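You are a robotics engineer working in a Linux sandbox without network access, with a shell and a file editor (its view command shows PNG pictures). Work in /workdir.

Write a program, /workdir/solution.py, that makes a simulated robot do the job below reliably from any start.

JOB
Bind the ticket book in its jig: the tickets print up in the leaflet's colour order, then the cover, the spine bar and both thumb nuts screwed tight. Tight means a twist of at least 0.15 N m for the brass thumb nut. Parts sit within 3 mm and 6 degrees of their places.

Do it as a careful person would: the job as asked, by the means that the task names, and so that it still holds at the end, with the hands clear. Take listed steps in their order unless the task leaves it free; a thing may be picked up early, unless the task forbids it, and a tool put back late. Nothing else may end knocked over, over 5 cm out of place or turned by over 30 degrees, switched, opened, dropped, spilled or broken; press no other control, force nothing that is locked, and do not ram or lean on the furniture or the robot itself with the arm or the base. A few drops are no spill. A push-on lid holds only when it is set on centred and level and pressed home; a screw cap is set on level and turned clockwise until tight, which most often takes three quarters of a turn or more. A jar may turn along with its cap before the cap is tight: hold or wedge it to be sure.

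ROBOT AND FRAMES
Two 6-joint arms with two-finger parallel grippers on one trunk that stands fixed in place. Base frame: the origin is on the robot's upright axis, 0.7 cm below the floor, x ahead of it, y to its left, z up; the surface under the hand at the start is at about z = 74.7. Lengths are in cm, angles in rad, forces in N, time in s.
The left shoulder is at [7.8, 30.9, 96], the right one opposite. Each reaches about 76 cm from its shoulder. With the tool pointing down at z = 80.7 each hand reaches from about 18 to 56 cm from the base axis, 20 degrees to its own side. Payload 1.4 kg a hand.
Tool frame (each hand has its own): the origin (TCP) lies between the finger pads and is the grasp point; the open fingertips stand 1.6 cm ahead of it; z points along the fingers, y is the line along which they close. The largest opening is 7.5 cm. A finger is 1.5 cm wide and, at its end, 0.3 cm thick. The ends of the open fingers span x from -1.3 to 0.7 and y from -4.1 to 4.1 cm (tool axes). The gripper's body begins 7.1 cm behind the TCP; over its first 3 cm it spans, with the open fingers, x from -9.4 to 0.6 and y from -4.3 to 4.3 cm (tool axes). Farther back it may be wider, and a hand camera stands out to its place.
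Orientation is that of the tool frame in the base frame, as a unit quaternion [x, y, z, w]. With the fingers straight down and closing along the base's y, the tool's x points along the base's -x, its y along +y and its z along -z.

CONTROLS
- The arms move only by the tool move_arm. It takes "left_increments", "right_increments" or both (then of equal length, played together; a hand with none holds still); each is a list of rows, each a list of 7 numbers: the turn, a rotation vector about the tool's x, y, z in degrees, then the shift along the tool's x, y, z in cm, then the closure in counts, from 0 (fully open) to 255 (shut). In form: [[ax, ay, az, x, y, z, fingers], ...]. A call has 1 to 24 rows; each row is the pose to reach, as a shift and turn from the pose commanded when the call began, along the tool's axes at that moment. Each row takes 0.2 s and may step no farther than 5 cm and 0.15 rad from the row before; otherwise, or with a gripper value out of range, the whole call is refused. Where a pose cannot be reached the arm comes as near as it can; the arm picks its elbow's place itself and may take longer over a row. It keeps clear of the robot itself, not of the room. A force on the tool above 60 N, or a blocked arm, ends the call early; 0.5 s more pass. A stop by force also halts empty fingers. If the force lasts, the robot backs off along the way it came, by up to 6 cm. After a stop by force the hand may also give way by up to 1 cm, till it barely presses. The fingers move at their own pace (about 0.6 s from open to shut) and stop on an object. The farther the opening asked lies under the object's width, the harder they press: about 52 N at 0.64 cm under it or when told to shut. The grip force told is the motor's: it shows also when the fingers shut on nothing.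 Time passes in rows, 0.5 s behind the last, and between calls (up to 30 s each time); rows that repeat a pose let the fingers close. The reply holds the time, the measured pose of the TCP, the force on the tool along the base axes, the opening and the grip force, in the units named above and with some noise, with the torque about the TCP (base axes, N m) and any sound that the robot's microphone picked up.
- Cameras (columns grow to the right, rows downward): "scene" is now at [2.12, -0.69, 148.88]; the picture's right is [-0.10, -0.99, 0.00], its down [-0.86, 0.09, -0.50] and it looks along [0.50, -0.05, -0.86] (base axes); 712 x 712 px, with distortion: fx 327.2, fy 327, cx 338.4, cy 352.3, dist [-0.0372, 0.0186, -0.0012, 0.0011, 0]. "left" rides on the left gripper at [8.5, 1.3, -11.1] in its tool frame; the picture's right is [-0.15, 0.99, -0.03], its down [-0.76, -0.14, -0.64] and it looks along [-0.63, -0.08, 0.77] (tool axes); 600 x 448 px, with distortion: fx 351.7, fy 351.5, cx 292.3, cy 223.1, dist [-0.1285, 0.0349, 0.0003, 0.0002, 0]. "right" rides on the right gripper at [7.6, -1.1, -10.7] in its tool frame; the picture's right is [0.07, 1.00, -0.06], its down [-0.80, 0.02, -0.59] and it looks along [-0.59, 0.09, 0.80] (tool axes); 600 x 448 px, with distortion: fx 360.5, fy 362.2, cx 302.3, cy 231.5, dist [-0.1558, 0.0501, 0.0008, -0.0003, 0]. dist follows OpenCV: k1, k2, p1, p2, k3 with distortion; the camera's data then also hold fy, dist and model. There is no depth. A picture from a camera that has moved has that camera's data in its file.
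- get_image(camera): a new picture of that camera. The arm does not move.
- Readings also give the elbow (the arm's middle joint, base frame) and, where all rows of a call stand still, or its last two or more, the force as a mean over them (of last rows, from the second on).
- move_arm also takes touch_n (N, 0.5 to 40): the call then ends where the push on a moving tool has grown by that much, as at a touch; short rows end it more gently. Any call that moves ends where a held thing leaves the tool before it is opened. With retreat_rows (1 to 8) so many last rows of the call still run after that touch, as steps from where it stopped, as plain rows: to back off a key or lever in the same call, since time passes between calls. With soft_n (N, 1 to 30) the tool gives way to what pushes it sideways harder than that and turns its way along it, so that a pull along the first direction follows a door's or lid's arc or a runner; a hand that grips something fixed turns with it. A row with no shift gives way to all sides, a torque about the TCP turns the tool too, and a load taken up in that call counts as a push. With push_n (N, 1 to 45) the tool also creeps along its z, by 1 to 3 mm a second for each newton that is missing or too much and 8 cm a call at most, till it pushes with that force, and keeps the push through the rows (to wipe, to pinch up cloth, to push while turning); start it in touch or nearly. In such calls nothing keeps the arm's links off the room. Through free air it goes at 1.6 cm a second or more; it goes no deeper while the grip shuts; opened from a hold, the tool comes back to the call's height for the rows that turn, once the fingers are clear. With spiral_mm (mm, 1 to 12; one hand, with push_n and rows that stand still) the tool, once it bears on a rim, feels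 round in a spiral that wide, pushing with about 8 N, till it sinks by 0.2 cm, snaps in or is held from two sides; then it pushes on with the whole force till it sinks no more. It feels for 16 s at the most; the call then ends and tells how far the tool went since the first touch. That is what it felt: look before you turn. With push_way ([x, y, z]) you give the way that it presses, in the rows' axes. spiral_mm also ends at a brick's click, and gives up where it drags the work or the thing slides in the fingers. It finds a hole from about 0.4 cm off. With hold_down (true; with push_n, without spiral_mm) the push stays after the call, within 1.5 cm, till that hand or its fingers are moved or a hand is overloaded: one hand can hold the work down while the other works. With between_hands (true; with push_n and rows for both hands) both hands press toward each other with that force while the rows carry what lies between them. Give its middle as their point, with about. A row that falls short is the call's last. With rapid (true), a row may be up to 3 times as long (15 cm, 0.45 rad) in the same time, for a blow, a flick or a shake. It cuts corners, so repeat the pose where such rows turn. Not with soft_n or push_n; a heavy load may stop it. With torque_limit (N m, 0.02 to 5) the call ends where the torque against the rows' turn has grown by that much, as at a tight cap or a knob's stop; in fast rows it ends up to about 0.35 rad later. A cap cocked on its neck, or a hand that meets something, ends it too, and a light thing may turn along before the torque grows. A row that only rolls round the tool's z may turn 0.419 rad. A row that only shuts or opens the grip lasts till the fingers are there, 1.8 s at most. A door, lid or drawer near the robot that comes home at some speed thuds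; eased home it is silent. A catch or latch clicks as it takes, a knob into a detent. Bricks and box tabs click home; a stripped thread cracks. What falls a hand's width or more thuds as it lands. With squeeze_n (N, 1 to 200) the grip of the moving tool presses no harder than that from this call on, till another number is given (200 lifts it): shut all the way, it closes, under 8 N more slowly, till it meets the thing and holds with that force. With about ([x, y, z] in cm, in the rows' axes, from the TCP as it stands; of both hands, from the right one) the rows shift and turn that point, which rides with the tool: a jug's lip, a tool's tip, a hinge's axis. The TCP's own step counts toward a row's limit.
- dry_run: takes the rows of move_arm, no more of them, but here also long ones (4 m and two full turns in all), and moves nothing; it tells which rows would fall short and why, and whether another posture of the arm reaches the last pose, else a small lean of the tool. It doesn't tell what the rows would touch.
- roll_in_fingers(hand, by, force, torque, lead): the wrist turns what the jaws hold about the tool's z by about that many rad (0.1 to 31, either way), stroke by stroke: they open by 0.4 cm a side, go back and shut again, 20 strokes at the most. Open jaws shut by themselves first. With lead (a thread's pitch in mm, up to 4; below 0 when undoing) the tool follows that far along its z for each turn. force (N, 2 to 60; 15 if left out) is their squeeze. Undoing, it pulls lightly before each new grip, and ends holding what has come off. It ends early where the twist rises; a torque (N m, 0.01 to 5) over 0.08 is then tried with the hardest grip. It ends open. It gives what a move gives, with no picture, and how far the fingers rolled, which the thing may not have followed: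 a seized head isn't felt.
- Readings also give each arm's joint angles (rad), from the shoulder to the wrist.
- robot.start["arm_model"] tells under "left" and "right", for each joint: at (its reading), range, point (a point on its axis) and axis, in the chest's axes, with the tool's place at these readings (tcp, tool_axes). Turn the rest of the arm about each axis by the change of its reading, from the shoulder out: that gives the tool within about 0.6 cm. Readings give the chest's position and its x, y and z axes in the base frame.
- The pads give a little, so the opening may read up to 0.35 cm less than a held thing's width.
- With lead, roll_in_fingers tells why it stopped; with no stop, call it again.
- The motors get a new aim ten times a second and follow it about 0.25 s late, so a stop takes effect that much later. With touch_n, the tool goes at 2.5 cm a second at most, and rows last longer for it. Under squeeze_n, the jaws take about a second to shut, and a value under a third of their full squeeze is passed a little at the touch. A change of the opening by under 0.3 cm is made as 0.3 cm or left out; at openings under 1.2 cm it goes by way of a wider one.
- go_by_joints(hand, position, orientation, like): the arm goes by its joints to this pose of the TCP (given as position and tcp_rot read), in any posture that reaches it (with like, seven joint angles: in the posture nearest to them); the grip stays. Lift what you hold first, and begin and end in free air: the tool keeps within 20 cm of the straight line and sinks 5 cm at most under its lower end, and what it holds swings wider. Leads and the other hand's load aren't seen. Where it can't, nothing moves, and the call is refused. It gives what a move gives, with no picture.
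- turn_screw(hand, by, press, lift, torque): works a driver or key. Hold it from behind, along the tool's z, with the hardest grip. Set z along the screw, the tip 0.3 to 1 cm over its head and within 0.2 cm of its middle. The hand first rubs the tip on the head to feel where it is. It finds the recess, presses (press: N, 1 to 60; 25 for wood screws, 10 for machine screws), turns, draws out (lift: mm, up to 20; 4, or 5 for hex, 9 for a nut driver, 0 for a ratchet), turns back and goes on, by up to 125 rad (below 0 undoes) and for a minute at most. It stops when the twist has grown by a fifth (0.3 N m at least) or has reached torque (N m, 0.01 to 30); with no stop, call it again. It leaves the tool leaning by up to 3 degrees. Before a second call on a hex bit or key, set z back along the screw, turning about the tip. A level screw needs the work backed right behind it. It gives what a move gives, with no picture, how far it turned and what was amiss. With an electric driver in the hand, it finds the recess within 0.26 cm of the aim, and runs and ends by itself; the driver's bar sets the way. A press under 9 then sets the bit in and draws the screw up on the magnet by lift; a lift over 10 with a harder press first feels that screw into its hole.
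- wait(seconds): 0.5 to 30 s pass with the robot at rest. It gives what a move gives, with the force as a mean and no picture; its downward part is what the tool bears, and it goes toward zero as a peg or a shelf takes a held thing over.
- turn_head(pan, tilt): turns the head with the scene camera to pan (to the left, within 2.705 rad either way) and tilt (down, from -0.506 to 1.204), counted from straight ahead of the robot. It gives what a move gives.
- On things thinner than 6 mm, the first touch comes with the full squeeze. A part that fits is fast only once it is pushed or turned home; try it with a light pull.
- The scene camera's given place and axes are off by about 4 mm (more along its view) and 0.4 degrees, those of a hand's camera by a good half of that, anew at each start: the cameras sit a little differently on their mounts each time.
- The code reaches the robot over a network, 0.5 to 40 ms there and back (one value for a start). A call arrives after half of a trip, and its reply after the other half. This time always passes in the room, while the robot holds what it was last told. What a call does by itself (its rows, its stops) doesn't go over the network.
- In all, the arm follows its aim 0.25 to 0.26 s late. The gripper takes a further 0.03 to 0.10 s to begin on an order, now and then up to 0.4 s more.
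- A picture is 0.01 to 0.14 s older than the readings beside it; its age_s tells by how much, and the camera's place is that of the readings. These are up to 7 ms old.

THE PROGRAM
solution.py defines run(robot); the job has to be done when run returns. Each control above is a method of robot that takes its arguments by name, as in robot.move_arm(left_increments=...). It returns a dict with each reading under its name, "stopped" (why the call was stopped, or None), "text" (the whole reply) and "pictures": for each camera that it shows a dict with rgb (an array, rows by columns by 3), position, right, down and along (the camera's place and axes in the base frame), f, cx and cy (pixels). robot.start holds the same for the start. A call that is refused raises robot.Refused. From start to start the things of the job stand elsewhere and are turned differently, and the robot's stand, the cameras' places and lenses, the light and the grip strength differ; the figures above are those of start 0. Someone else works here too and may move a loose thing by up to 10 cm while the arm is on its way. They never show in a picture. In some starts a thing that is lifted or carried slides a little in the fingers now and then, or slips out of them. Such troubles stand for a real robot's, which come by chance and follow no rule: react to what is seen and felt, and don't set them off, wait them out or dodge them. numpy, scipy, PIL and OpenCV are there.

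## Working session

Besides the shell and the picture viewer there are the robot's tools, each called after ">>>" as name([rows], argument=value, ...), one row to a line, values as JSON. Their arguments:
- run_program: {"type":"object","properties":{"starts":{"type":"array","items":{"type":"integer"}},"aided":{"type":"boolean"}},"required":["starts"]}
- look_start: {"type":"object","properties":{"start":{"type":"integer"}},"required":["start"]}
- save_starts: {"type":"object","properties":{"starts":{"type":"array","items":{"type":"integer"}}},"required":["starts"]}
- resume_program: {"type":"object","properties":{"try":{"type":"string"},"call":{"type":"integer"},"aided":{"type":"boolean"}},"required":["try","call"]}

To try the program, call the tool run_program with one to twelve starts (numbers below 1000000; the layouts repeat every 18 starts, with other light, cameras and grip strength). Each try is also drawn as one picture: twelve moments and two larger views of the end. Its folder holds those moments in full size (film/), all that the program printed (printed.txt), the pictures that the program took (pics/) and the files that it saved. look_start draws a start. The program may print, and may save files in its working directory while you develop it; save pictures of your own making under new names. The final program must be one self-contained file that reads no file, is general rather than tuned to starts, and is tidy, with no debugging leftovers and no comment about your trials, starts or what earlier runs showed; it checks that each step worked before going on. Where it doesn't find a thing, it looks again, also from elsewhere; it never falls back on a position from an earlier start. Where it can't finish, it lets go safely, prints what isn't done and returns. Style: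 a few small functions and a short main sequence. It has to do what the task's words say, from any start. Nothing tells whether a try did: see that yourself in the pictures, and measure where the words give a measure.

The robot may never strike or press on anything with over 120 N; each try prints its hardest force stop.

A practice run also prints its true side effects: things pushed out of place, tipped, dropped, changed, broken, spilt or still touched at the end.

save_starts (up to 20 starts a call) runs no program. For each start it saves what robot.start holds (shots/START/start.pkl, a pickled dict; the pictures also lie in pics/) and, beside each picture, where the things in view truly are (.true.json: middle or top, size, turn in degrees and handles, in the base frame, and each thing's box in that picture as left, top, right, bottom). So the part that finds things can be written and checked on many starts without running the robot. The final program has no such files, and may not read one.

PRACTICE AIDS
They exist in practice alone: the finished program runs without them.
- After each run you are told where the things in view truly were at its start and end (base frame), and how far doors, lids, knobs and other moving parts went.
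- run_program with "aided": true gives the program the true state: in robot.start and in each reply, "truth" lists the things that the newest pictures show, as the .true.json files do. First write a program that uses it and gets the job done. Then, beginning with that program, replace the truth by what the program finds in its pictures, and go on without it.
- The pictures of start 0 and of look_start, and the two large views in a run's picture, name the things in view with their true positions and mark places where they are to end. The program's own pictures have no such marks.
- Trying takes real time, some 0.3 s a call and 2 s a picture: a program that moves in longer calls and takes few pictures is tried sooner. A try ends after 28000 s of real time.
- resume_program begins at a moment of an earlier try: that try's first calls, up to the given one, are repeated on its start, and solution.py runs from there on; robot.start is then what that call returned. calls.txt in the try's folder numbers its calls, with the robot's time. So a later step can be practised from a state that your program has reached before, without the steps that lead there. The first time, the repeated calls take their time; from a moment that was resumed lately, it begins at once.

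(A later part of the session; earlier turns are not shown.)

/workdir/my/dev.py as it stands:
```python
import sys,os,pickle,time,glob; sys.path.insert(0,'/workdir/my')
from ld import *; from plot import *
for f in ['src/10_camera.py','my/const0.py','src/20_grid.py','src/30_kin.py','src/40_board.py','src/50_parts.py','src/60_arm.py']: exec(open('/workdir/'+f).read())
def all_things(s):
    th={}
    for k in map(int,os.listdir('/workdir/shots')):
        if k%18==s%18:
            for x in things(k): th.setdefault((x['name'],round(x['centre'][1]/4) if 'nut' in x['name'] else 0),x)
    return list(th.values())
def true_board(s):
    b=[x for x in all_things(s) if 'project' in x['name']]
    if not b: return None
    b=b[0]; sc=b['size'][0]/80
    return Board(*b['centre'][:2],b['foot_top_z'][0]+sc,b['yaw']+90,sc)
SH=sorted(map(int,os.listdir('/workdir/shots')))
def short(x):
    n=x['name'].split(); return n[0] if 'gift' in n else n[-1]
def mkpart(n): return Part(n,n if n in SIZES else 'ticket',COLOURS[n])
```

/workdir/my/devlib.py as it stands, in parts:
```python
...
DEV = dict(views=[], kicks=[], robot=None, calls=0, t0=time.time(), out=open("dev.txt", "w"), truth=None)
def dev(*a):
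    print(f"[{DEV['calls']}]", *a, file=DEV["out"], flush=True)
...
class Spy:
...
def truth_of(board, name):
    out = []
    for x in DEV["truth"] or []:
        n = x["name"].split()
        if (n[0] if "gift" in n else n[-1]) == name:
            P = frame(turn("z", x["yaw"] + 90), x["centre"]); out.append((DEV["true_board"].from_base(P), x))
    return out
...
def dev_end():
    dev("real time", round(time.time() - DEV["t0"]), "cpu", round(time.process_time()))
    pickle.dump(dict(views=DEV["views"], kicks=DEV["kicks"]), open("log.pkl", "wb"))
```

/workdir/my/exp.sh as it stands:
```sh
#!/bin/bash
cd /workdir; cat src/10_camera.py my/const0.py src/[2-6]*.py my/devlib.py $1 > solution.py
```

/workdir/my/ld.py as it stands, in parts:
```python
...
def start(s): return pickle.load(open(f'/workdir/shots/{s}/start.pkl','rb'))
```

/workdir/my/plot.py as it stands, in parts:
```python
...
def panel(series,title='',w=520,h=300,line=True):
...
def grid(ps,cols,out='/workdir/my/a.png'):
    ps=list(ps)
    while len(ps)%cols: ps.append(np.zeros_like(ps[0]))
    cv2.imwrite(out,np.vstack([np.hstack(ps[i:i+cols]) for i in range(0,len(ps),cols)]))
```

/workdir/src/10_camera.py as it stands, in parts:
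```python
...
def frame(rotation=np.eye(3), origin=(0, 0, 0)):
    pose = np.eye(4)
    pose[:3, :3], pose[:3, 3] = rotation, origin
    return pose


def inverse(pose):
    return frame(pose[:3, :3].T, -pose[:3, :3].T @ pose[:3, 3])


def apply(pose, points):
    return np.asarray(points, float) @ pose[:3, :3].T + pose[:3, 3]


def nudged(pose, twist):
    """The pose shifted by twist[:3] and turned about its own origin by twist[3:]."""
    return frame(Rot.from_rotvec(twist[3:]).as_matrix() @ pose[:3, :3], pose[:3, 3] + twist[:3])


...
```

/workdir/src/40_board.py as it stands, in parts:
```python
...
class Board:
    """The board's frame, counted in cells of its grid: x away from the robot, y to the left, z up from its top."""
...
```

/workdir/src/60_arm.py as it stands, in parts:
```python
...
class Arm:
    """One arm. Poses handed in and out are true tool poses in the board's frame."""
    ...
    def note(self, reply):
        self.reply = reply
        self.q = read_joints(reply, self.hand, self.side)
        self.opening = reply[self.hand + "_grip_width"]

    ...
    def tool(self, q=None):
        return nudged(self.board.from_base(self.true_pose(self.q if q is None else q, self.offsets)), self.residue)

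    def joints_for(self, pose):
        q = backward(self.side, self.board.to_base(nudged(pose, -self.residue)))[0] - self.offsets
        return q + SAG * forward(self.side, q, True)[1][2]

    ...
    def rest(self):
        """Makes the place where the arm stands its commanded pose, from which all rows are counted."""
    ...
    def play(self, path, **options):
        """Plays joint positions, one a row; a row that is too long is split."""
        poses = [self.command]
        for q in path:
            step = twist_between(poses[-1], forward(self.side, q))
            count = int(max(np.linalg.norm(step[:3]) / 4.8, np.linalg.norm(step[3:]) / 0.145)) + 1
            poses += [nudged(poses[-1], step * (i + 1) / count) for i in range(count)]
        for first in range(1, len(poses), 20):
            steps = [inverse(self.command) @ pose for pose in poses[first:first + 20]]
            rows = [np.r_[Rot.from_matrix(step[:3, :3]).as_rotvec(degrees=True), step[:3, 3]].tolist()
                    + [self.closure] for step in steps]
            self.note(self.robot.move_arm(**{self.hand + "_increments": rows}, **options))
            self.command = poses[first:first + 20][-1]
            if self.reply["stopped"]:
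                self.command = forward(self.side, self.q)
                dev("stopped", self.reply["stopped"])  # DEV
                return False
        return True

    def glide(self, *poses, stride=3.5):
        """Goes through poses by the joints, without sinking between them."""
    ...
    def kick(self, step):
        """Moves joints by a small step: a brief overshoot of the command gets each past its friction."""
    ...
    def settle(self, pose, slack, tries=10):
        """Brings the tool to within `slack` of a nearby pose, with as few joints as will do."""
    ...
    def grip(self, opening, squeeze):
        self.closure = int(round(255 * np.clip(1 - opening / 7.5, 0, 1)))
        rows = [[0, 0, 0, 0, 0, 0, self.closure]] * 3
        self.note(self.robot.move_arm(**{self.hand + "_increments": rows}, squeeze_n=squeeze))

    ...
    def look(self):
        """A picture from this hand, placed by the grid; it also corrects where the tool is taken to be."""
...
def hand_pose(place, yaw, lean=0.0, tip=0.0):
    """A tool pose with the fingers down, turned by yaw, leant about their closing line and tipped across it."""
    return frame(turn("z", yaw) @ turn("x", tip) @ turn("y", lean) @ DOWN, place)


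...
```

View /workdir/my/m.png

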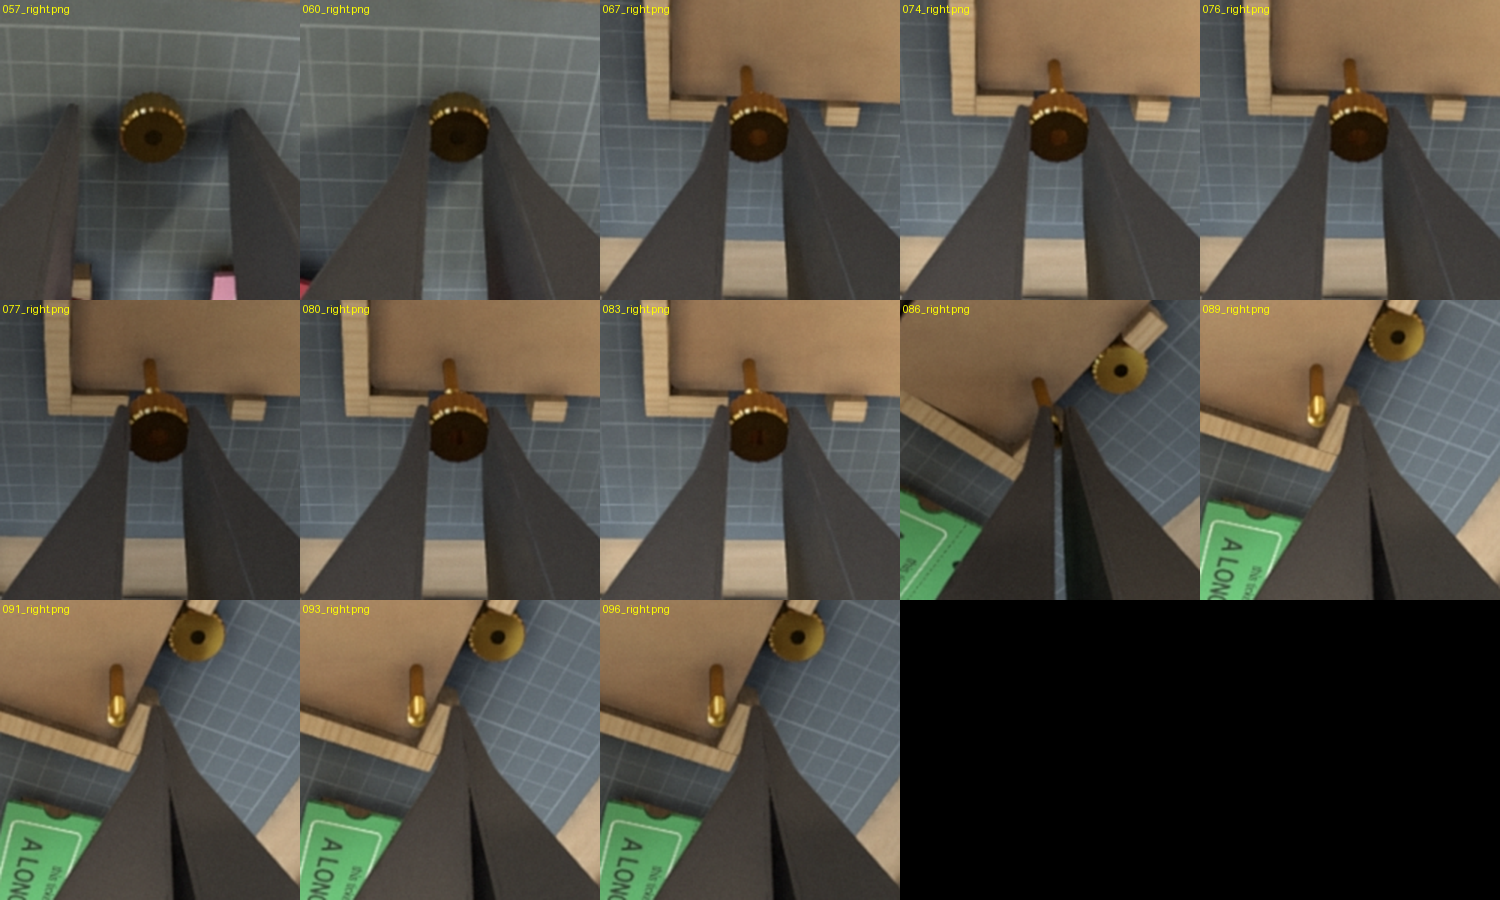

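```bash
cd /workdir; cat >> my/devlib.py <<'E'
def dev_resume(robot, folder, call=10**9):
    views = pickle.load(open(f"/workdir/runs/{folder}/log.pkl", "rb"))["views"]
    line = open(f"/workdir/runs/{folder}/dev.txt").readline()
    if "true board" in line:
        vals = [float(x) for x in line.split("board")[1].replace("[", " ").replace("]", " ").split()]
        DEV["true_board"] = Board(*vals[:4], vals[5])
    spy = Spy(robot); spy.start = spy.wait(seconds=0.5); arms = []
    for hand in ("left", "right"):
        arm = Arm(spy, hand, Board(*views[-1]["board"])); mine = [v for v in views if v["hand"] == hand]
        if mine: arm.mount, arm.offsets = mine[-1]["mount"], mine[-1]["offsets"]
        arm.closure = 255 if spy.start[hand + "_gripper_force"] > 4 else int(255 * (1 - arm.opening / 7.5))
        arm.rest(); arms.append(arm)
    return spy, arms
E
cat > my/e4.py <<'E'
FINE=np.array([.04,.04,.08,.015,.015,.03]); MID=np.array([.12,.12,.1,.008,.015,.02])
def up(p,d): return nudged(p,np.array([0,0,d,0,0,0.]))
def run(robot):
  robot,arms=dev_resume(robot,'012_start0'); arm=arms[1]
  try:
    def tell(w): 
        a=(arm.opening,arm.reply['right_contact_force'],arm.reply['right_torque'],arm.reply['stopped']); arm.look()
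        dev(w,apply(arm.tool(),h),*a,[(p[:3,3]+[0,0,.5],x['tilt'],x['yaw']) for p,x in truth_of(0,'nut') if abs(p[1,3])<12],[(p[:3,3],x['tilt']) for p,x in truth_of(0,'back')])
    arm.look(); h=apply(inverse(arm.tool()),[p[:3,3]+[0,0,.5] for p,x in truth_of(0,'nut') if p[2,3]>1.5][0]); dev(h)
    def at(z,yaw): return hand_pose((6.88,-3.59,z),yaw)@frame(origin=-h)
    for z in (5.35,5.25,5.1,4.9,4.6,4.3):
        arm.settle(at(z,0),FINE,6 if z>5.2 else 2); tell(f'z {z}')
    z=apply(arm.tool(),h)[2]
    for yaw in (-20,-40,-60,-80):
        arm.play([arm.joints_for(at(z-1.0,yaw+d)) for d in (15,10,5,0,0)]); tell(f'yaw {yaw}')
    for k in range(4):
        z=apply(arm.tool(),h)[2]; arm.play([arm.q]); arm.grip(3.2,15); arm.glide(*[at(z+.3,y) for y in range(-80,81,10)]); arm.look(); arm.settle(at(z,80),MID); tell('back'); arm.grip(0,15)
        for yaw in (40,0,-40,-80):
            arm.play([arm.joints_for(at(z-1.0,yaw+d)) for d in (35,30,25,20,15,10,5,0,0)]); tell(f'yaw {yaw}')
  finally: dev_end()
E
my/exp.sh my/e4.py
```

```text
(no output)
```

>>> resume_program(try="012_start0", call=65, aided=true)

```text
start 0: the program ran to its end; ended at 214 s after 112 calls; force stops 0; side effects: tbook back is still touched; picture: runs/013_start0/film.png
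truly, at the start (base frame, cm): red gift ticket middle [34.9, -36.6, 76.4], turned 72.0 degrees; orange gift ticket middle [44.8, 21.0, 76.4], turned 87.0 degrees; yellow gift ticket middle [44.7, 7.4, 76.4], turned 78.0 degrees; green gift ticket middle [46.4, -22.2, 76.4], turned -84.0 degrees; blue gift ticket middle [33.7, 20.9, 76.4], turned -103.0 degrees; purple gift ticket middle [34.5, 7.6, 76.4], turned -100.0 degrees; pink gift ticket middle [34.6, -21.9, 76.4], turned -86.0 degrees; ticket book cover middle [46.4, -36.2, 76.4], turned -114.0 degrees; spine bar middle [31.4, -4.8, 76.0], turned 36.0 degrees; brass thumb nut middle [27.6, -29.9, 76.1], turned 155.0 degrees; brass thumb nut middle [25.7, 14.0, 76.1], turned 69.0 degrees; grey project board middle [38.6, -7.5, 75.8], turned -89.0 degrees; ticket book back middle [43.2, -7.4, 77.9], turned -89.0 degrees; pack of backing boards middle [51.1, 63.6, 75.5], turned -11.0 degrees; ticket book leaflet middle [67.4, -7.3, 87.9], turned -91.0 degrees
truly, at the end (base frame, cm): red gift ticket middle [34.9, -36.6, 76.4], turned 72.0 degrees; orange gift ticket middle [44.8, 21.0, 76.4], turned 87.0 degrees; yellow gift ticket middle [44.7, 7.4, 76.4], turned 78.0 degrees; green gift ticket middle [46.3, -22.2, 76.4], turned -84.0 degrees; blue gift ticket middle [33.7, 20.9, 76.4], turned -103.0 degrees; purple gift ticket middle [34.5, 7.6, 76.4], turned -100.0 degrees; pink gift ticket middle [34.6, -21.9, 76.4], turned -86.0 degrees; ticket book cover middle [46.4, -36.2, 76.4], turned -114.0 degrees; spine bar middle [31.4, -4.8, 76.0], turned 36.0 degrees; brass thumb nut middle [41.8, -11.9, 77.0], turned 16.0 degrees; brass thumb nut middle [25.7, 14.0, 76.1], turned 69.0 degrees; ticket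 book back middle [43.2, -7.4, 77.9], turned -89.0 degrees; grey project board middle [38.6, -7.5, 75.8], turned -89.0 degrees; ticket book leaflet middle [67.4, -7.3, 87.9], turned -91.0 degrees
```

```bash
cd /workdir; d=$(ls -d runs/* | tail -1); cut -c1-300 $d/dev.txt | sed 's/array//g'; cat $d/printed.txt
```

```text
[4] [ 0.19 -0.01  0.73]
[10] z 5.35 [ 6.94 -3.7   5.35] 1.48 [2.2, 0.1, 0.4] [-0.02, 0.03, 0.0] None [(([ 6.96, -3.69,  5.34]), 0, 156.0)] [(([4.97, 0.02, 2.46]), 0)]
[16] z 5.25 [ 6.9  -3.45  5.23] 1.48 [-1.8, -1.3, -0.1] [0.01, 0.0, -0.02] None [(([ 6.86, -3.47,  5.24]), 1, 156.0)] [(([4.97, 0.02, 2.46]), 0)]
[19] z 5.1 [ 6.92 -3.49  5.19] 1.48 [-2.5, -1.3, 1.3] [-0.02, -0.04, 0.03] None [(([ 6.97, -3.47,  5.13]), 0, 156.0)] [(([4.97, 0.02, 2.46]), 0)]
[22] z 4.9 [ 6.92 -3.49  5.18] 1.48 [1.4, 0.3, 3.8] [-0.05, 0.05, 0.0] None [(([ 6.97, -3.47,  5.13]), 0, 156.0)] [(([4.97, 0.02, 2.46]), 0)]
[25] z 4.6 [ 6.9  -3.5   5.18] 1.48 [0.8, 0.0, 3.6] [-0.05, 0.0, 0.02] None [(([ 6.86, -3.47,  5.13]), 1, 156.0)] [(([4.97, 0.02, 2.46]), 0)]
[28] z 4.3 [ 6.9  -3.5   5.18] 1.48 [4.1, 2.5, 4.1] [0.02, 0.05, 0.03] None [(([ 6.97, -3.47,  5.13]), 1, 156.0)] [(([4.97, 0.02, 2.46]), 0)]
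[30] yaw -20 [ 6.97 -3.36  5.19] 1.48 [3.9, 1.7, 4.1] [0.04, 0.0, 0.1] None [(([ 6.97, -3.37,  5.13]), 0, 138.0)] [(([4.97, 0.02, 2.46]), 0)]
[32] yaw -40 [ 7.   -3.37  5.18] 1.48 [6.1, 1.8, 4.5] [-0.06, 0.08, 0.08] None [(([ 6.97, -3.37,  5.13]), 1, 117.0)] [(([4.97, 0.02, 2.46]), 0)]
[34] yaw -60 [ 7.22 -3.32  5.19] 1.48 [5.8, 2.2, 4.7] [-0.01, 0.06, 0.06] None [(([ 7.19, -3.37,  5.13]), 1, 97.0)] [(([5.08, 0.02, 2.57]), 3)]
[36] yaw -80 [ 7.18 -3.26  5.19] 1.48 [5.0, 2.3, 6.3] [-0.08, 0.06, 0.08] None [(([ 7.19, -3.26,  5.13]), 1, 78.0)] [(([4.97, 0.02, 2.46]), 0)]
[44] back [ 6.88 -3.57  5.26] 3.2 [2.8, 1.0, 0.3] [-0.03, 0.03, 0.01] None [(([ 6.79, -1.52,  2.32]), 90, -82.0)] [(([4.97, 0.02, 2.46]), 0)]
[47] yaw 40 [ 6.65 -3.19  4.84] 0.0 [-7.6, -3.9, -0.4] [0.03, -0.06, 0.05] None [(([ 6.89, -1.63,  2.32]), 90, -82.0)] [(([4.97, 0.02, 2.46]), 0)]
[49] yaw 0 [ 7.14 -3.17  4.85] 0.0 [1.8, 1.9, 1.7] [0.02, 0.05, 0.04] None [(([ 6.89, -1.63,  2.32]), 90, -82.0)] [(([4.97, 0.02, 2.46]), 0)]
[51] yaw -40 [ 7.07 -2.92  3.57] 0.0 [6.6, 4.3, -0.1] [-0.03, 0.01, 0.04] None [(([ 6.78, -1.63,  2.32]), 90, -82.0)] [(([4.97, 0.02, 2.46]), 0)]
[53] yaw -80 [ 7.39 -3.04  3.64] 0.0 [6.5, 2.8, -0.7] [0.04, 0.04, 0.07] None [(([ 6.78, -1.63,  2.42]), 89, -80.0)] [(([4.87, 0.02, 2.46]), 1)]
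[63] back [ 6.82 -3.47  3.68] 3.2 [0.5, 0.5, 0.6] [-0.02, 0.01, -0.02] None [(([ 4.99, -5.06,  2.32]), 90, 82.0)] [(([4.97, 0.02, 2.46]), 0)]
[66] yaw 40 [ 7.02 -3.47  3.6 ] 0.34 [-8.0, -5.3, 1.5] [0.06, -0.04, 0.1] None [(([ 4.89, -4.95,  2.32]), 90, 82.0)] [(([4.97, 0.02, 2.46]), 0)]
[68] yaw 0 [ 7.13 -3.55  3.59] 0.34 [5.0, 2.3, 3.8] [0.05, 0.02, 0.13] None [(([ 5.  , -4.95,  2.32]), 90, 82.0)] [(([4.97, 0.02, 2.46]), 0)]
[70] yaw -40 [ 7.06 -3.66  3.56] 0.34 [4.8, 1.4, 4.4] [0.0, 0.02, 0.09] None [(([ 5.  , -4.95,  2.32]), 90, 82.0)] [(([4.97, 0.02, 2.46]), 0)]
[72] yaw -80 [ 6.96 -3.65  3.51] 0.34 [3.6, 1.1, 4.7] [-0.01, -0.02, 0.13] None [(([ 5.  , -4.95,  2.32]), 90, 83.0)] [(([4.97, 0.02, 2.46]), 0)]
[83] back [ 6.9  -3.5   3.56] 3.25 [-1.1, -0.4, 0.0] [0.01, -0.01, -0.03] None [(([ 3.38, -4.82,  1.99]), 0, 16.0)] [(([4.97, 0.02, 2.46]), 0)]
[86] yaw 40 [ 7.04 -3.45  3.55] 0.34 [-7.3, -5.1, 1.0] [0.11, 0.02, 0.13] None [(([ 3.49, -4.71,  1.99]), 0, 16.0)] [(([4.97, 0.02, 2.46]), 0)]
[88] yaw 0 [ 7.15 -3.56  3.54] 0.34 [7.0, 2.1, 5.1] [0.0, 0.08, 0.12] None [(([ 3.49, -4.71,  1.99]), 0, 16.0)] [(([4.97, 0.02, 2.46]), 0)]
[90] yaw -40 [ 7.08 -3.69  3.5 ] 0.34 [5.0, 2.1, 5.5] [0.0, 0.02, 0.09] None [(([ 3.49, -4.71,  1.99]), 0, 16.0)] [(([4.97, 0.02, 2.46]), 0)]
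[92] yaw -80 [ 6.95 -3.68  3.46] 0.34 [2.7, 0.7, 4.1] [-0.01, 0.01, 0.08] None [(([ 3.49, -4.71,  1.99]), 0, 16.0)] [(([4.97, 0.02, 2.46]), 0)]
[103] back [ 6.82 -3.46  3.48] 3.15 [2.6, 3.4, 0.6] [-0.03, 0.01, 0.0] None [(([ 3.48, -4.82,  1.99]), 0, 16.0)] [(([4.97, 0.02, 2.46]), 0)]
[106] yaw 40 [ 6.99 -3.5   3.46] 0.34 [-7.6, -4.7, 1.2] [0.05, -0.03, 0.13] None [(([ 3.38, -4.82,  1.99]), 0, 16.0)] [(([4.97, 0.02, 2.46]), 0)]
[108] yaw 0 [ 7.08 -3.58  3.43] 0.34 [5.5, 1.2, 3.4] [0.03, 0.04, 0.11] None [(([ 3.38, -4.82,  1.99]), 0, 16.0)] [(([4.97, 0.02, 2.46]), 0)]
[110] yaw -40 [ 7.   -3.69  3.41] 0.34 [4.8, 1.8, 4.1] [-0.01, -0.02, 0.13] None [(([ 3.38, -4.82,  1.99]), 0, 16.0)] [(([4.97, 0.02, 2.46]), 0)]
[112] yaw -80 [ 6.92 -3.65  3.4 ] 0.36 [4.9, 0.5, 5.0] [-0.04, -0.04, 0.14] None [(([ 3.38, -4.82,  1.99]), 0, 16.0)] [(([4.97, 0.02, 2.46]), 0)]
[112] real time 339 cpu 7
```

```bash
cd /workdir/my; cat > t15.py <<'E'
from dev import *
ps=[]
K=[pickle.load(open(f'../runs/{r}/log.pkl','rb'))['kicks'] for r in sys.argv[1:]]
for j in range(6):
    ser=[]
    for hand in ('right','left'):
      for same in (1,0):
        X=[];Y=[]
        for k in K:
            last=0
            for h,st,pu,mv,q in k:
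                if h==hand and pu[j] and abs(st).max()<.04 and (np.sign(pu[j])==last)==same and q[2]>-1.1: X.append(pu[j]*1e3);Y.append(mv[j]*1e3)
                if pu[j]: last=np.sign(pu[j])
        ser.append((np.array(X+[0]),np.array(Y+[0])))
    ps.append(panel(ser,f'joint {j}',line=False))
grid(ps,3)
E
python3 t15.py 009_start0 010_start0 012_start0
```

```text
(no output)
```

View /workdir/my/a.png

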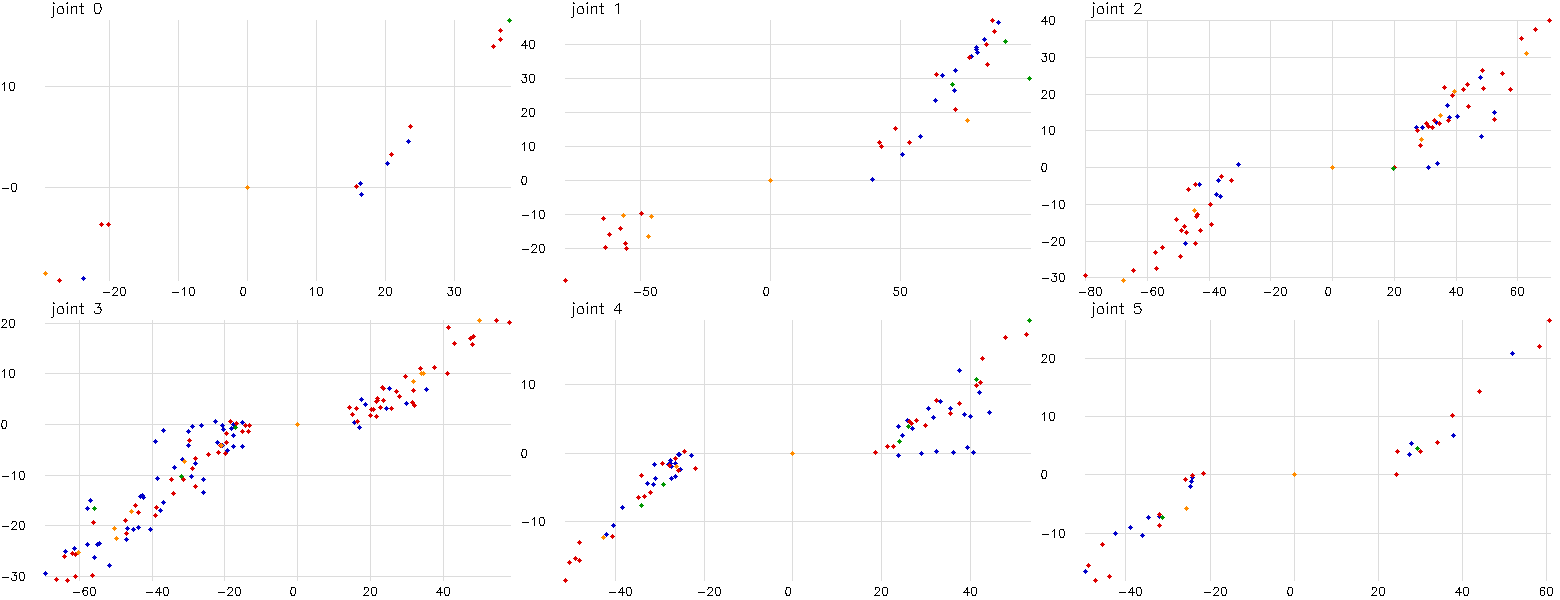

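```bash
cd /workdir; python3 - <<'E'
s=open('my/e4.py').read()
a=s.index("    for z in (5.35"); b=s.index("  finally")
s=s[:a]+'''    for dx,dy in ((0,0),(.15,0),(0,-.2),(-.2,.2)):
        P=nudged(at(5.35,0),np.array([dx,dy,0,0,0,0.]))
        arm.settle(P,FINE*1.5,5); arm.look(); arm.settle(up(P,-.1),FINE*1.5,3); tell(f'from {dx} {dy}')
        t=arm.reply['time']; r=robot.move_arm(right_increments=[[0,0,0,0,0,0,255]]*3,push_n=4,spiral_mm=4); arm.note(r); dev(r['time']-t,{k:r[k] for k in r if k not in robot.start and 'allow' not in k}); tell('spiral')
        arm.rest(); arm.glide(up(arm.tool(),1.3)); tell('up')
'''+s[b:]
open('my/e5.py','w').write(s)
E
my/exp.sh my/e5.py; cat > my/last.sh <<'E'
#!/bin/bash
cd /workdir; d=$(ls -d runs/* | tail -1); echo $d; cut -c1-${1:-300} $d/dev.txt | sed 's/array//g'; cat $d/printed.txt
E
chmod +x my/last.sh
```

```text
(no output)
```

>>> resume_program(try="012_start0", call=65, aided=true)

```text
start 0: the program ran to its end; ended at 190 s after 59 calls; force stops 0; side effects: tbook back tipped; tbook back was pushed out of place; tbook back is still touched; tbook nut0 is still touched; picture: runs/014_start0/film.png
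truly, at the start (base frame, cm): red gift ticket middle [34.9, -36.6, 76.4], turned 72.0 degrees; orange gift ticket middle [44.8, 21.0, 76.4], turned 87.0 degrees; yellow gift ticket middle [44.7, 7.4, 76.4], turned 78.0 degrees; green gift ticket middle [46.4, -22.2, 76.4], turned -84.0 degrees; blue gift ticket middle [33.7, 20.9, 76.4], turned -103.0 degrees; purple gift ticket middle [34.5, 7.6, 76.4], turned -100.0 degrees; pink gift ticket middle [34.6, -21.9, 76.4], turned -86.0 degrees; ticket book cover middle [46.4, -36.2, 76.4], turned -114.0 degrees; spine bar middle [31.4, -4.8, 76.0], turned 36.0 degrees; brass thumb nut middle [27.6, -29.9, 76.1], turned 155.0 degrees; brass thumb nut middle [25.7, 14.0, 76.1], turned 69.0 degrees; grey project board middle [38.6, -7.5, 75.8], turned -89.0 degrees; ticket book back middle [43.2, -7.4, 77.9], turned -89.0 degrees; pack of backing boards middle [51.1, 63.6, 75.5], turned -11.0 degrees; ticket book leaflet middle [67.4, -7.3, 87.9], turned -91.0 degrees
truly, at the end (base frame, cm): red gift ticket middle [34.9, -36.6, 76.4], turned 72.0 degrees; orange gift ticket middle [44.8, 21.0, 76.4], turned 87.0 degrees; yellow gift ticket middle [44.7, 7.4, 76.4], turned 78.0 degrees; green gift ticket middle [46.3, -22.2, 76.4], turned -84.0 degrees; blue gift ticket middle [33.7, 20.9, 76.4], turned -103.0 degrees; purple gift ticket middle [34.5, 7.6, 76.4], turned -100.0 degrees; pink gift ticket middle [34.6, -21.9, 76.4], turned -86.0 degrees; spine bar middle [31.4, -4.8, 76.0], turned 36.0 degrees; brass thumb nut middle [45.3, -10.1, 77.7], turned 157.0 degrees; brass thumb nut middle [25.7, 14.0, 76.1], turned 69.0 degrees; ticket book back middle [45.0, -7.3, 78.6], turned -89.0 degrees; grey project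 board middle [38.6, -7.5, 75.8], turned -89.0 degrees; ticket book leaflet middle [67.4, -7.3, 87.9], turned -91.0 degrees
```

```bash
/workdir/my/last.sh 500
```

```text
runs/014_start0
[4] [ 0.19 -0.01  0.73]
[12] from 0 0 [ 6.78 -3.6   5.31] 1.48 [-2.6, -1.3, -0.5] [-0.02, 0.04, -0.02] None [(([ 6.75, -3.58,  5.24]), 1, 156.0)] [(([4.97, 0.02, 2.46]), 0)]
[13] 17.89999999999999 {'the right tool went since the first touch': [0.98, -0.37, -2.48], 'stopped in row 3 (right hand)': 'it sank and bears again, or is held from two sides; the commanded pose is now the measured one'}
[14] spiral [ 8.33 -3.81  2.51] 1.48 [-0.1, 0.8, 2.8] [-0.03, 0.03, 0.0] stopped in row 3 (right hand): it sank and bears again, or is held from two sides; the commanded pose is now the measured one [(([ 8.37, -3.71,  2.53]), 1, 155.0)] [(([ 9.08, -0.05,  2.79]), 94)]
[17] up [ 8.04 -3.93  2.59] 1.48 [-3.1, -1.5, -1.2] [0.03, -0.03, 0.0] None [(([ 8.04, -3.92,  2.53]), 1, 156.0)] [(([8.65, 0.07, 2.9 ]), 90)]
[27] from 0.15 0 [ 6.92 -3.66  5.15] 1.48 [2.0, 1.6, 0.3] [0.03, 0.04, -0.04] None [(([ 6.97, -3.58,  5.13]), 1, 157.0)] [(([7.79, 0.08, 3.33]), 69)]
[28] 20.099999999999994 {'the right tool went since the first touch': [0.0, -0.03, 0.01]}
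[29] spiral [ 7.93 -3.25  2.44] 1.48 [0.1, 0.4, 6.9] [-0.01, 0.03, -0.02] None [(([ 7.95, -3.17,  2.42]), 2, 157.0)] [(([8.43, 0.07, 3.01]), 84)]
[32] up [ 7.85 -3.29  2.56] 1.48 [-2.4, -2.1, -1.2] [0.04, 0.0, 0.03] None [(([ 7.84, -3.27,  2.53]), 2, 157.0)] [(([8.22, 0.07, 3.11]), 78)]
[40] from 0 -0.2 [ 6.82 -3.82  5.17] 1.48 [-1.2, 1.0, 0.8] [0.03, 0.0, 0.03] None [(([ 6.85, -3.8 ,  5.13]), 0, 156.0)] [(([7.35, 0.09, 3.33]), 58)]
[41] 20.0 {'the right tool went since the first touch': [0.45, -0.02, -0.36]}
[42] spiral [ 8.04 -3.54  2.48] 1.48 [4.1, 2.0, 7.5] [0.0, 0.05, 0.0] None [(([ 8.05, -3.49,  2.53]), 1, 157.0)] [(([8.65, 0.07, 2.9 ]), 90)]
[45] up [ 7.84 -3.63  2.59] 1.48 [-3.3, -1.6, -2.1] [0.05, -0.02, 0.01] None [(([ 7.83, -3.6 ,  2.64]), 1, 157.0)] [(([8.11, 0.07, 3.22]), 77)]
[54] from -0.2 0.2 [ 6.63 -3.19  5.23] 1.48 [1.2, 1.2, 0.0] [0.03, 0.0, 0.01] None [(([ 6.65, -3.14,  5.24]), 1, 157.0)] [(([7.79, 0.08, 3.33]), 66)]
[55] 20.0 {'the right tool went since the first touch': [-0.01, -0.03, 0.0]}
[56] spiral [ 7.18 -2.98  2.76] 1.48 [-0.5, 0.4, 5.8] [0.04, 0.0, 0.06] None [(([ 7.19, -2.94,  2.75]), 2, 157.0)] [(([6.92, 0.1 , 3.22]), 47)]
[59] up [ 7.18 -2.98  2.77] 1.48 [0.1, -0.6, -1.5] [0.07, 0.0, 0.04] None [(([ 7.19, -2.94,  2.75]), 2, 157.0)] [(([6.92, 0.1 , 3.22]), 47)]
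[59] real time 295 cpu 3
```

```bash
cd /workdir
python3 - <<'E'
s=open('my/e4.py').read()
a=s.index("    for z in (5.35"); b=s.index("  finally")
s=s[:a]+'''    def slopes():
        return np.array([apply(arm.tool(arm.q+1e-4*e),h)-apply(arm.tool(),h) for e in np.eye(6)]).T*1e4
    for dx,dy in ((0,0),(.07,0),(-.07,0),(0,-.07),(.14,0),(0.07,.07),(.07,-.07),(-.14,0)):
        T=np.array([6.88+dx,-3.59+dy,5.17])
        for i in range(8):
            arm.look(); J=slopes(); e=T-apply(arm.tool(),h); st=np.linalg.solve(J[:,[1,3,4]],e); miss=J[:2,[3,4]]@st[1:]
            dev('   gap',round(-e[2],2),'miss',miss)
            if np.linalg.norm(miss)<.035: break
            arm.kick(np.r_[0,0,0,.8*st[1:]*(abs(st[1:])>.001),0])
        arm.kick(np.r_[0,st[0]+.008,0,0,0,0]); tell(f'tap {dx} {dy}')
        if apply(arm.tool(),h)[2]>5.0: arm.kick(np.r_[0,.008,0,0,0,0]); tell(f'tap {dx} {dy}')
        if apply(arm.tool(),h)[2]<5.05: break
        for i in range(3):
            if apply(arm.tool(),h)[2]<5.35: arm.kick(np.r_[0,-.008,0,0,0,0])
    else: return
    arm.settle(at(4.4,0),FINE*2,2); tell('deeper')
'''+s[b:]
open('my/e5.py','w').write(s)
E
my/exp.sh my/e5.py
```

```text
(no output)
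```

>>> resume_program(try="012_start0", call=65, aided=true)

```text
start 0: the program ran to its end; ended at 81 s after 10 calls; force stops 0; side effects: tbook nut0 is still touched; picture: runs/015_start0/film.png
truly, at the start (base frame, cm): red gift ticket middle [34.9, -36.6, 76.4], turned 72.0 degrees; orange gift ticket middle [44.8, 21.0, 76.4], turned 87.0 degrees; yellow gift ticket middle [44.7, 7.4, 76.4], turned 78.0 degrees; green gift ticket middle [46.4, -22.2, 76.4], turned -84.0 degrees; blue gift ticket middle [33.7, 20.9, 76.4], turned -103.0 degrees; purple gift ticket middle [34.5, 7.6, 76.4], turned -100.0 degrees; pink gift ticket middle [34.6, -21.9, 76.4], turned -86.0 degrees; ticket book cover middle [46.4, -36.2, 76.4], turned -114.0 degrees; spine bar middle [31.4, -4.8, 76.0], turned 36.0 degrees; brass thumb nut middle [27.6, -29.9, 76.1], turned 155.0 degrees; brass thumb nut middle [25.7, 14.0, 76.1], turned 69.0 degrees; grey project board middle [38.6, -7.5, 75.8], turned -89.0 degrees; ticket book back middle [43.2, -7.4, 77.9], turned -89.0 degrees; pack of backing boards middle [51.1, 63.6, 75.5], turned -11.0 degrees; ticket book leaflet middle [67.4, -7.3, 87.9], turned -91.0 degrees
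truly, at the end (base frame, cm): red gift ticket middle [34.9, -36.6, 76.4], turned 72.0 degrees; orange gift ticket middle [44.8, 21.0, 76.4], turned 87.0 degrees; yellow gift ticket middle [44.7, 7.4, 76.4], turned 78.0 degrees; green gift ticket middle [46.4, -22.2, 76.4], turned -84.0 degrees; blue gift ticket middle [33.7, 20.9, 76.4], turned -103.0 degrees; purple gift ticket middle [34.5, 7.6, 76.4], turned -100.0 degrees; pink gift ticket middle [34.6, -21.9, 76.4], turned -86.0 degrees; spine bar middle [31.4, -4.8, 76.0], turned 36.0 degrees; brass thumb nut middle [45.0, -10.7, 79.6], turned 156.0 degrees; brass thumb nut middle [25.7, 14.0, 76.1], turned 69.0 degrees; ticket book back middle [43.2, -7.4, 77.9], turned -89.0 degrees; grey project board middle [38.6, -7.5, 75.8], turned -89.0 degrees; ticket book leaflet middle [67.4, -7.3, 87.9], turned -91.0 degrees
```

```bash
/workdir/my/last.sh 500
```

```text
runs/015_start0
[4] [ 0.19 -0.01  0.73]
[5]    gap 0.28 miss [0.01 0.03]
[7] tap 0 0 [ 6.84 -3.63  4.85] 1.48 [0.7, -0.1, 1.3] [0.03, -0.01, -0.01] None [(([ 6.86, -3.58,  4.8 ]), 0, 156.0)] [(([4.97, 0.02, 2.46]), 0)]
[10] deeper [ 6.83 -3.63  4.84] 1.48 [2.4, 0.3, 4.5] [0.0, 0.04, -0.03] None [(([ 6.86, -3.58,  4.8 ]), 0, 156.0)] [(([4.97, 0.02, 2.46]), 0)]
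[10] real time 15 cpu 1
```

```bash
cd /workdir; python3 - <<'E'
s=open('my/e4.py').read()
a=s.index("    for z in (5.35"); b=s.index("  finally")
s=s[:a]+'''    h=np.array([.19,-.01,.73])
    def follow(poses):
        path=np.array([arm.q]+[arm.joints_for(p) for p in poses]); d=np.diff(path,axis=0)
        lead=np.array([6,20,16,12,12,10])*1e-3*np.clip(d/.002,-1,1)
        rows=path[1:]+lead; arm.play(list(rows)+[rows[-1],path[-1]])
    for yaw in (-20,-40,-80):
        z=apply(arm.tool(),h)[2]; y0=np.degrees(np.arctan2(-arm.tool()[0,1],arm.tool()[1,1]))
        follow([at(z-.3,y) for y in np.linspace(y0,yaw,int(abs(y0-yaw)/6)+2)[1:]]); tell(f'yaw {yaw}')
    for k in range(3):
        z=apply(arm.tool(),h)[2]; arm.grip(3.2,15); follow([at(z+.1,y) for y in np.linspace(-80,80,24)[1:]]); tell('back0'); arm.settle(at(z,80),MID); tell('back'); arm.grip(0,15); tell('grip')
        for yaw in (27,-27,-80):
            z=apply(arm.tool(),h)[2]; follow([at(z-.3,y) for y in np.linspace(yaw+53,yaw,9)[1:]]); tell(f'yaw {yaw} {np.degrees(np.arctan2(-arm.tool()[0,1],arm.tool()[1,1])):.1f}')
'''+s[b:]
open('my/e5.py','w').write(s)
E
my/exp.sh my/e5.py; wc -l runs/015_start0/calls.txt; tail -3 runs/015_start0/calls.txt
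```

```text
75 runs/015_start0/calls.txt
73 79.7 s move_arm
74 80.7 s move_arm
75 80.7 s get_image
```

>>> resume_program(try="015_start0", call=72, aided=true)

```text
start 0: the program ran to its end; ended at 151 s after 56 calls; force stops 0; side effects: tbook nut0 is still touched; picture: runs/016_start0/film.png
truly, at the start (base frame, cm): red gift ticket middle [34.9, -36.6, 76.4], turned 72.0 degrees; orange gift ticket middle [44.8, 21.0, 76.4], turned 87.0 degrees; yellow gift ticket middle [44.7, 7.4, 76.4], turned 78.0 degrees; green gift ticket middle [46.4, -22.2, 76.4], turned -84.0 degrees; blue gift ticket middle [33.7, 20.9, 76.4], turned -103.0 degrees; purple gift ticket middle [34.5, 7.6, 76.4], turned -100.0 degrees; pink gift ticket middle [34.6, -21.9, 76.4], turned -86.0 degrees; ticket book cover middle [46.4, -36.2, 76.4], turned -114.0 degrees; spine bar middle [31.4, -4.8, 76.0], turned 36.0 degrees; brass thumb nut middle [27.6, -29.9, 76.1], turned 155.0 degrees; brass thumb nut middle [25.7, 14.0, 76.1], turned 69.0 degrees; grey project board middle [38.6, -7.5, 75.8], turned -89.0 degrees; ticket book back middle [43.2, -7.4, 77.9], turned -89.0 degrees; pack of backing boards middle [51.1, 63.6, 75.5], turned -11.0 degrees; ticket book leaflet middle [67.4, -7.3, 87.9], turned -91.0 degrees
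truly, at the end (base frame, cm): red gift ticket middle [34.9, -36.6, 76.4], turned 72.0 degrees; orange gift ticket middle [44.8, 21.0, 76.4], turned 87.0 degrees; yellow gift ticket middle [44.7, 7.4, 76.4], turned 78.0 degrees; green gift ticket middle [46.4, -22.2, 76.4], turned -84.0 degrees; blue gift ticket middle [33.7, 20.9, 76.4], turned -103.0 degrees; purple gift ticket middle [34.5, 7.6, 76.4], turned -100.0 degrees; pink gift ticket middle [34.6, -21.9, 76.4], turned -86.0 degrees; ticket book cover middle [46.4, -36.2, 76.4], turned -114.0 degrees; spine bar middle [31.4, -4.8, 76.0], turned 36.0 degrees; brass thumb nut middle [45.0, -10.7, 79.5], turned -37.0 degrees; brass thumb nut middle [25.7, 14.0, 76.1], turned 69.0 degrees; ticket book back middle [43.2, -7.4, 77.9], turned -89.0 degrees; grey project board middle [38.6, -7.5, 75.8], turned -89.0 degrees; ticket book leaflet middle [67.4, -7.3, 87.9], turned -91.0 degrees
```

```bash
/workdir/my/last.sh 500
```

```text
runs/016_start0
[4] [0.17 0.05 0.78]
[6] yaw -20 [ 6.82 -3.59  4.86] 1.48 [2.9, 0.4, 1.6] [0.09, -0.01, 0.06] None [(([ 6.86, -3.58,  4.8 ]), 0, 137.0)] [(([4.97, 0.02, 2.46]), 0)]
[8] yaw -40 [ 6.83 -3.55  4.86] 1.48 [-0.2, -0.9, 1.0] [0.02, 0.02, 0.09] None [(([ 6.86, -3.58,  4.8 ]), 0, 117.0)] [(([4.97, 0.02, 2.46]), 0)]
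[10] yaw -80 [ 6.86 -3.53  4.85] 1.48 [-0.8, 0.2, 2.4] [-0.07, 0.01, 0.1] None [(([ 6.86, -3.58,  4.8 ]), 0, 77.0)] [(([4.97, 0.02, 2.46]), 0)]
[14] back0 [ 6.52 -4.    4.28] 3.2 [1.0, 1.1, -0.6] [-0.02, 0.0, -0.07] None [(([ 6.86, -3.58,  4.8 ]), 0, 77.0)] [(([4.97, 0.02, 2.46]), 0)]
[19] back [ 6.79 -3.53  4.92] 3.2 [1.8, 1.2, 0.3] [-0.04, 0.03, -0.01] None [(([ 6.86, -3.58,  4.8 ]), 0, 77.0)] [(([4.97, 0.02, 2.46]), 0)]
[21] grip [ 6.91 -3.54  4.93] 1.59 [0.6, -0.2, -0.4] [0.03, 0.02, -0.04] None [(([ 6.86, -3.58,  4.8 ]), 0, 78.0)] [(([4.97, 0.02, 2.46]), 0)]
[23] yaw 27 28.0 [ 6.88 -3.6   4.92] 1.59 [-4.1, -2.6, 0.6] [0.1, 0.12, 0.1] None [(([ 6.86, -3.58,  4.8 ]), 0, 25.0)] [(([4.97, 0.02, 2.46]), 0)]
[25] yaw -27 -26.1 [ 6.9  -3.59  4.88] 1.59 [2.0, 0.0, 2.4] [0.08, 0.01, 0.11] None [(([ 6.86, -3.58,  4.8 ]), 0, -29.0)] [(([4.97, 0.02, 2.46]), 0)]
[27] yaw -80 -79.0 [ 6.89 -3.59  4.86] 1.59 [1.1, 1.3, 2.3] [-0.06, 0.01, 0.07] None [(([ 6.86, -3.58,  4.8 ]), 0, -82.0)] [(([4.97, 0.02, 2.46]), 0)]
[31] back0 [ 6.39 -3.93  4.32] 3.17 [0.4, -0.2, -1.7] [-0.03, 0.02, -0.07] None [(([ 6.86, -3.58,  4.8 ]), 0, -82.0)] [(([4.97, 0.02, 2.46]), 0)]
[34] back [ 6.92 -3.46  4.97] 3.17 [-0.5, -0.1, 0.4] [0.01, 0.01, -0.03] None [(([ 6.86, -3.58,  4.8 ]), 0, -82.0)] [(([4.97, 0.02, 2.46]), 0)]
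[36] grip [ 6.93 -3.46  4.97] 1.51 [1.1, -0.5, -0.1] [0.0, 0.01, 0.0] None [(([ 6.86, -3.58,  4.8 ]), 0, -82.0)] [(([4.97, 0.02, 2.46]), 0)]
[38] yaw 27 28.0 [ 7.01 -3.52  4.96] 1.48 [-0.1, -1.3, 0.8] [0.06, 0.08, 0.08] None [(([ 6.86, -3.58,  4.8 ]), 0, -131.0)] [(([4.97, 0.02, 2.46]), 0)]
[40] yaw -27 -26.1 [ 7.01 -3.65  4.94] 1.48 [-0.2, -1.9, 1.8] [0.1, 0.01, 0.08] None [(([ 6.86, -3.58,  4.8 ]), 0, 175.0)] [(([4.97, 0.02, 2.46]), 0)]
[42] yaw -80 -79.0 [ 6.91 -3.7   4.92] 1.48 [1.7, 0.6, 2.5] [-0.04, -0.07, 0.07] None [(([ 6.86, -3.58,  4.69]), 0, 122.0)] [(([4.97, 0.02, 2.46]), 0)]
[46] back0 [ 6.37 -3.76  4.31] 3.2 [-0.6, -0.2, -1.6] [-0.01, 0.04, -0.05] None [(([ 6.86, -3.58,  4.69]), 0, 122.0)] [(([4.97, 0.02, 2.46]), 0)]
[48] back [ 6.92 -3.61  4.86] 3.2 [1.1, -0.3, -0.6] [0.0, 0.0, 0.03] None [(([ 6.86, -3.58,  4.69]), 0, 122.0)] [(([4.97, 0.02, 2.46]), 0)]
[50] grip [ 6.92 -3.61  4.86] 1.59 [-0.2, 0.1, 0.3] [0.01, -0.02, 0.04] None [(([ 6.86, -3.58,  4.69]), 0, 122.0)] [(([4.97, 0.02, 2.46]), 0)]
[52] yaw 27 27.8 [ 6.79 -3.61  4.89] 1.59 [-5.3, -4.3, -0.7] [0.13, 0.02, 0.1] None [(([ 6.86, -3.58,  4.8 ]), 1, 71.0)] [(([4.97, 0.02, 2.46]), 1)]
[54] yaw -27 -26.2 [ 6.86 -3.59  4.82] 1.59 [1.0, -0.6, 1.2] [0.07, -0.01, 0.06] None [(([ 6.86, -3.58,  4.69]), 0, 16.0)] [(([4.97, 0.02, 2.46]), 0)]
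[56] yaw -80 -79.1 [ 6.89 -3.51  4.8 ] 1.59 [0.2, 0.4, 2.0] [-0.01, 0.0, 0.09] None [(([ 6.86, -3.58,  4.69]), 0, -37.0)] [(([4.97, 0.02, 2.46]), 0)]
[56] real time 147 cpu 4
```

```bash
cd /workdir; python3 - <<'E'
s=open('my/e5.py').read()
a=s.index("    for yaw in (-20"); b=s.index("  finally")
s=s[:a]+'''    def yaw(): return np.degrees(np.arctan2(-arm.tool()[0,1],arm.tool()[1,1]))
    u=np.cumsum(np.minimum(np.minimum(np.arange(1,23),np.arange(22,0,-1)),3)); u=u/u[-1]
    for k in range(8):
        z=truth_of(0,'nut'); z=max(p[2,3] for p,x in z)+.55; arm.grip(3.6,15); follow([at(z+.4,y) for y in -80+160*u]); dev('back0',apply(arm.tool(),h)-[6.88,-3.59,z+.4]); arm.settle(at(z,80),MID); arm.grip(0,15)
        follow([at(z-.3,y) for y in 80-160*u]); tell(f'yaw {yaw():.1f}')
'''+s[b:]
s=s.replace("arm.play(list(rows)+[rows[-1],path[-1]])","arm.play(list(rows)+[rows[-1]])")
open('my/e5.py','w').write(s)
s=open('src/60_arm.py').read().replace("len(poses), 20)","len(poses), 24)").replace("first + 20]","first + 24]"); open('src/60_arm.py','w').write(s)
E
my/exp.sh my/e5.py; tail -1 runs/016_start0/calls.txt
```

```text
128 150.7 s get_image
```

>>> resume_program(try="016_start0", call=128, aided=true)

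```text
start 0: the program ran to its end; ended at 291 s after 67 calls; force stops 0; side effects: tbook nut0 is still touched; picture: runs/017_start0/film.png
truly, at the start (base frame, cm): red gift ticket middle [34.9, -36.6, 76.4], turned 72.0 degrees; orange gift ticket middle [44.8, 21.0, 76.4], turned 87.0 degrees; yellow gift ticket middle [44.7, 7.4, 76.4], turned 78.0 degrees; green gift ticket middle [46.4, -22.2, 76.4], turned -84.0 degrees; blue gift ticket middle [33.7, 20.9, 76.4], turned -103.0 degrees; purple gift ticket middle [34.5, 7.6, 76.4], turned -100.0 degrees; pink gift ticket middle [34.6, -21.9, 76.4], turned -86.0 degrees; ticket book cover middle [46.4, -36.2, 76.4], turned -114.0 degrees; spine bar middle [31.4, -4.8, 76.0], turned 36.0 degrees; brass thumb nut middle [27.6, -29.9, 76.1], turned 155.0 degrees; brass thumb nut middle [25.7, 14.0, 76.1], turned 69.0 degrees; grey project board middle [38.6, -7.5, 75.8], turned -89.0 degrees; ticket book back middle [43.2, -7.4, 77.9], turned -89.0 degrees; pack of backing boards middle [51.1, 63.6, 75.5], turned -11.0 degrees; ticket book leaflet middle [67.4, -7.3, 87.9], turned -91.0 degrees
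truly, at the end (base frame, cm): red gift ticket middle [34.9, -36.6, 76.4], turned 72.0 degrees; orange gift ticket middle [44.8, 21.0, 76.4], turned 87.0 degrees; yellow gift ticket middle [44.7, 7.4, 76.4], turned 78.0 degrees; green gift ticket middle [46.3, -22.2, 76.4], turned -84.0 degrees; blue gift ticket middle [33.7, 20.9, 76.4], turned -103.0 degrees; purple gift ticket middle [34.5, 7.6, 76.4], turned -100.0 degrees; pink gift ticket middle [34.6, -21.9, 76.4], turned -86.0 degrees; ticket book cover middle [46.4, -36.2, 76.4], turned -114.0 degrees; spine bar middle [31.4, -4.8, 76.0], turned 36.0 degrees; brass thumb nut middle [45.0, -10.7, 79.2], turned 144.0 degrees; brass thumb nut middle [25.7, 14.0, 76.1], turned 69.0 degrees; ticket book back middle [43.2, -7.4, 77.9], turned -89.0 degrees; grey project board middle [38.6, -7.5, 75.8], turned -89.0 degrees; ticket book leaflet middle [67.4, -7.3, 87.9], turned -91.0 degrees
```

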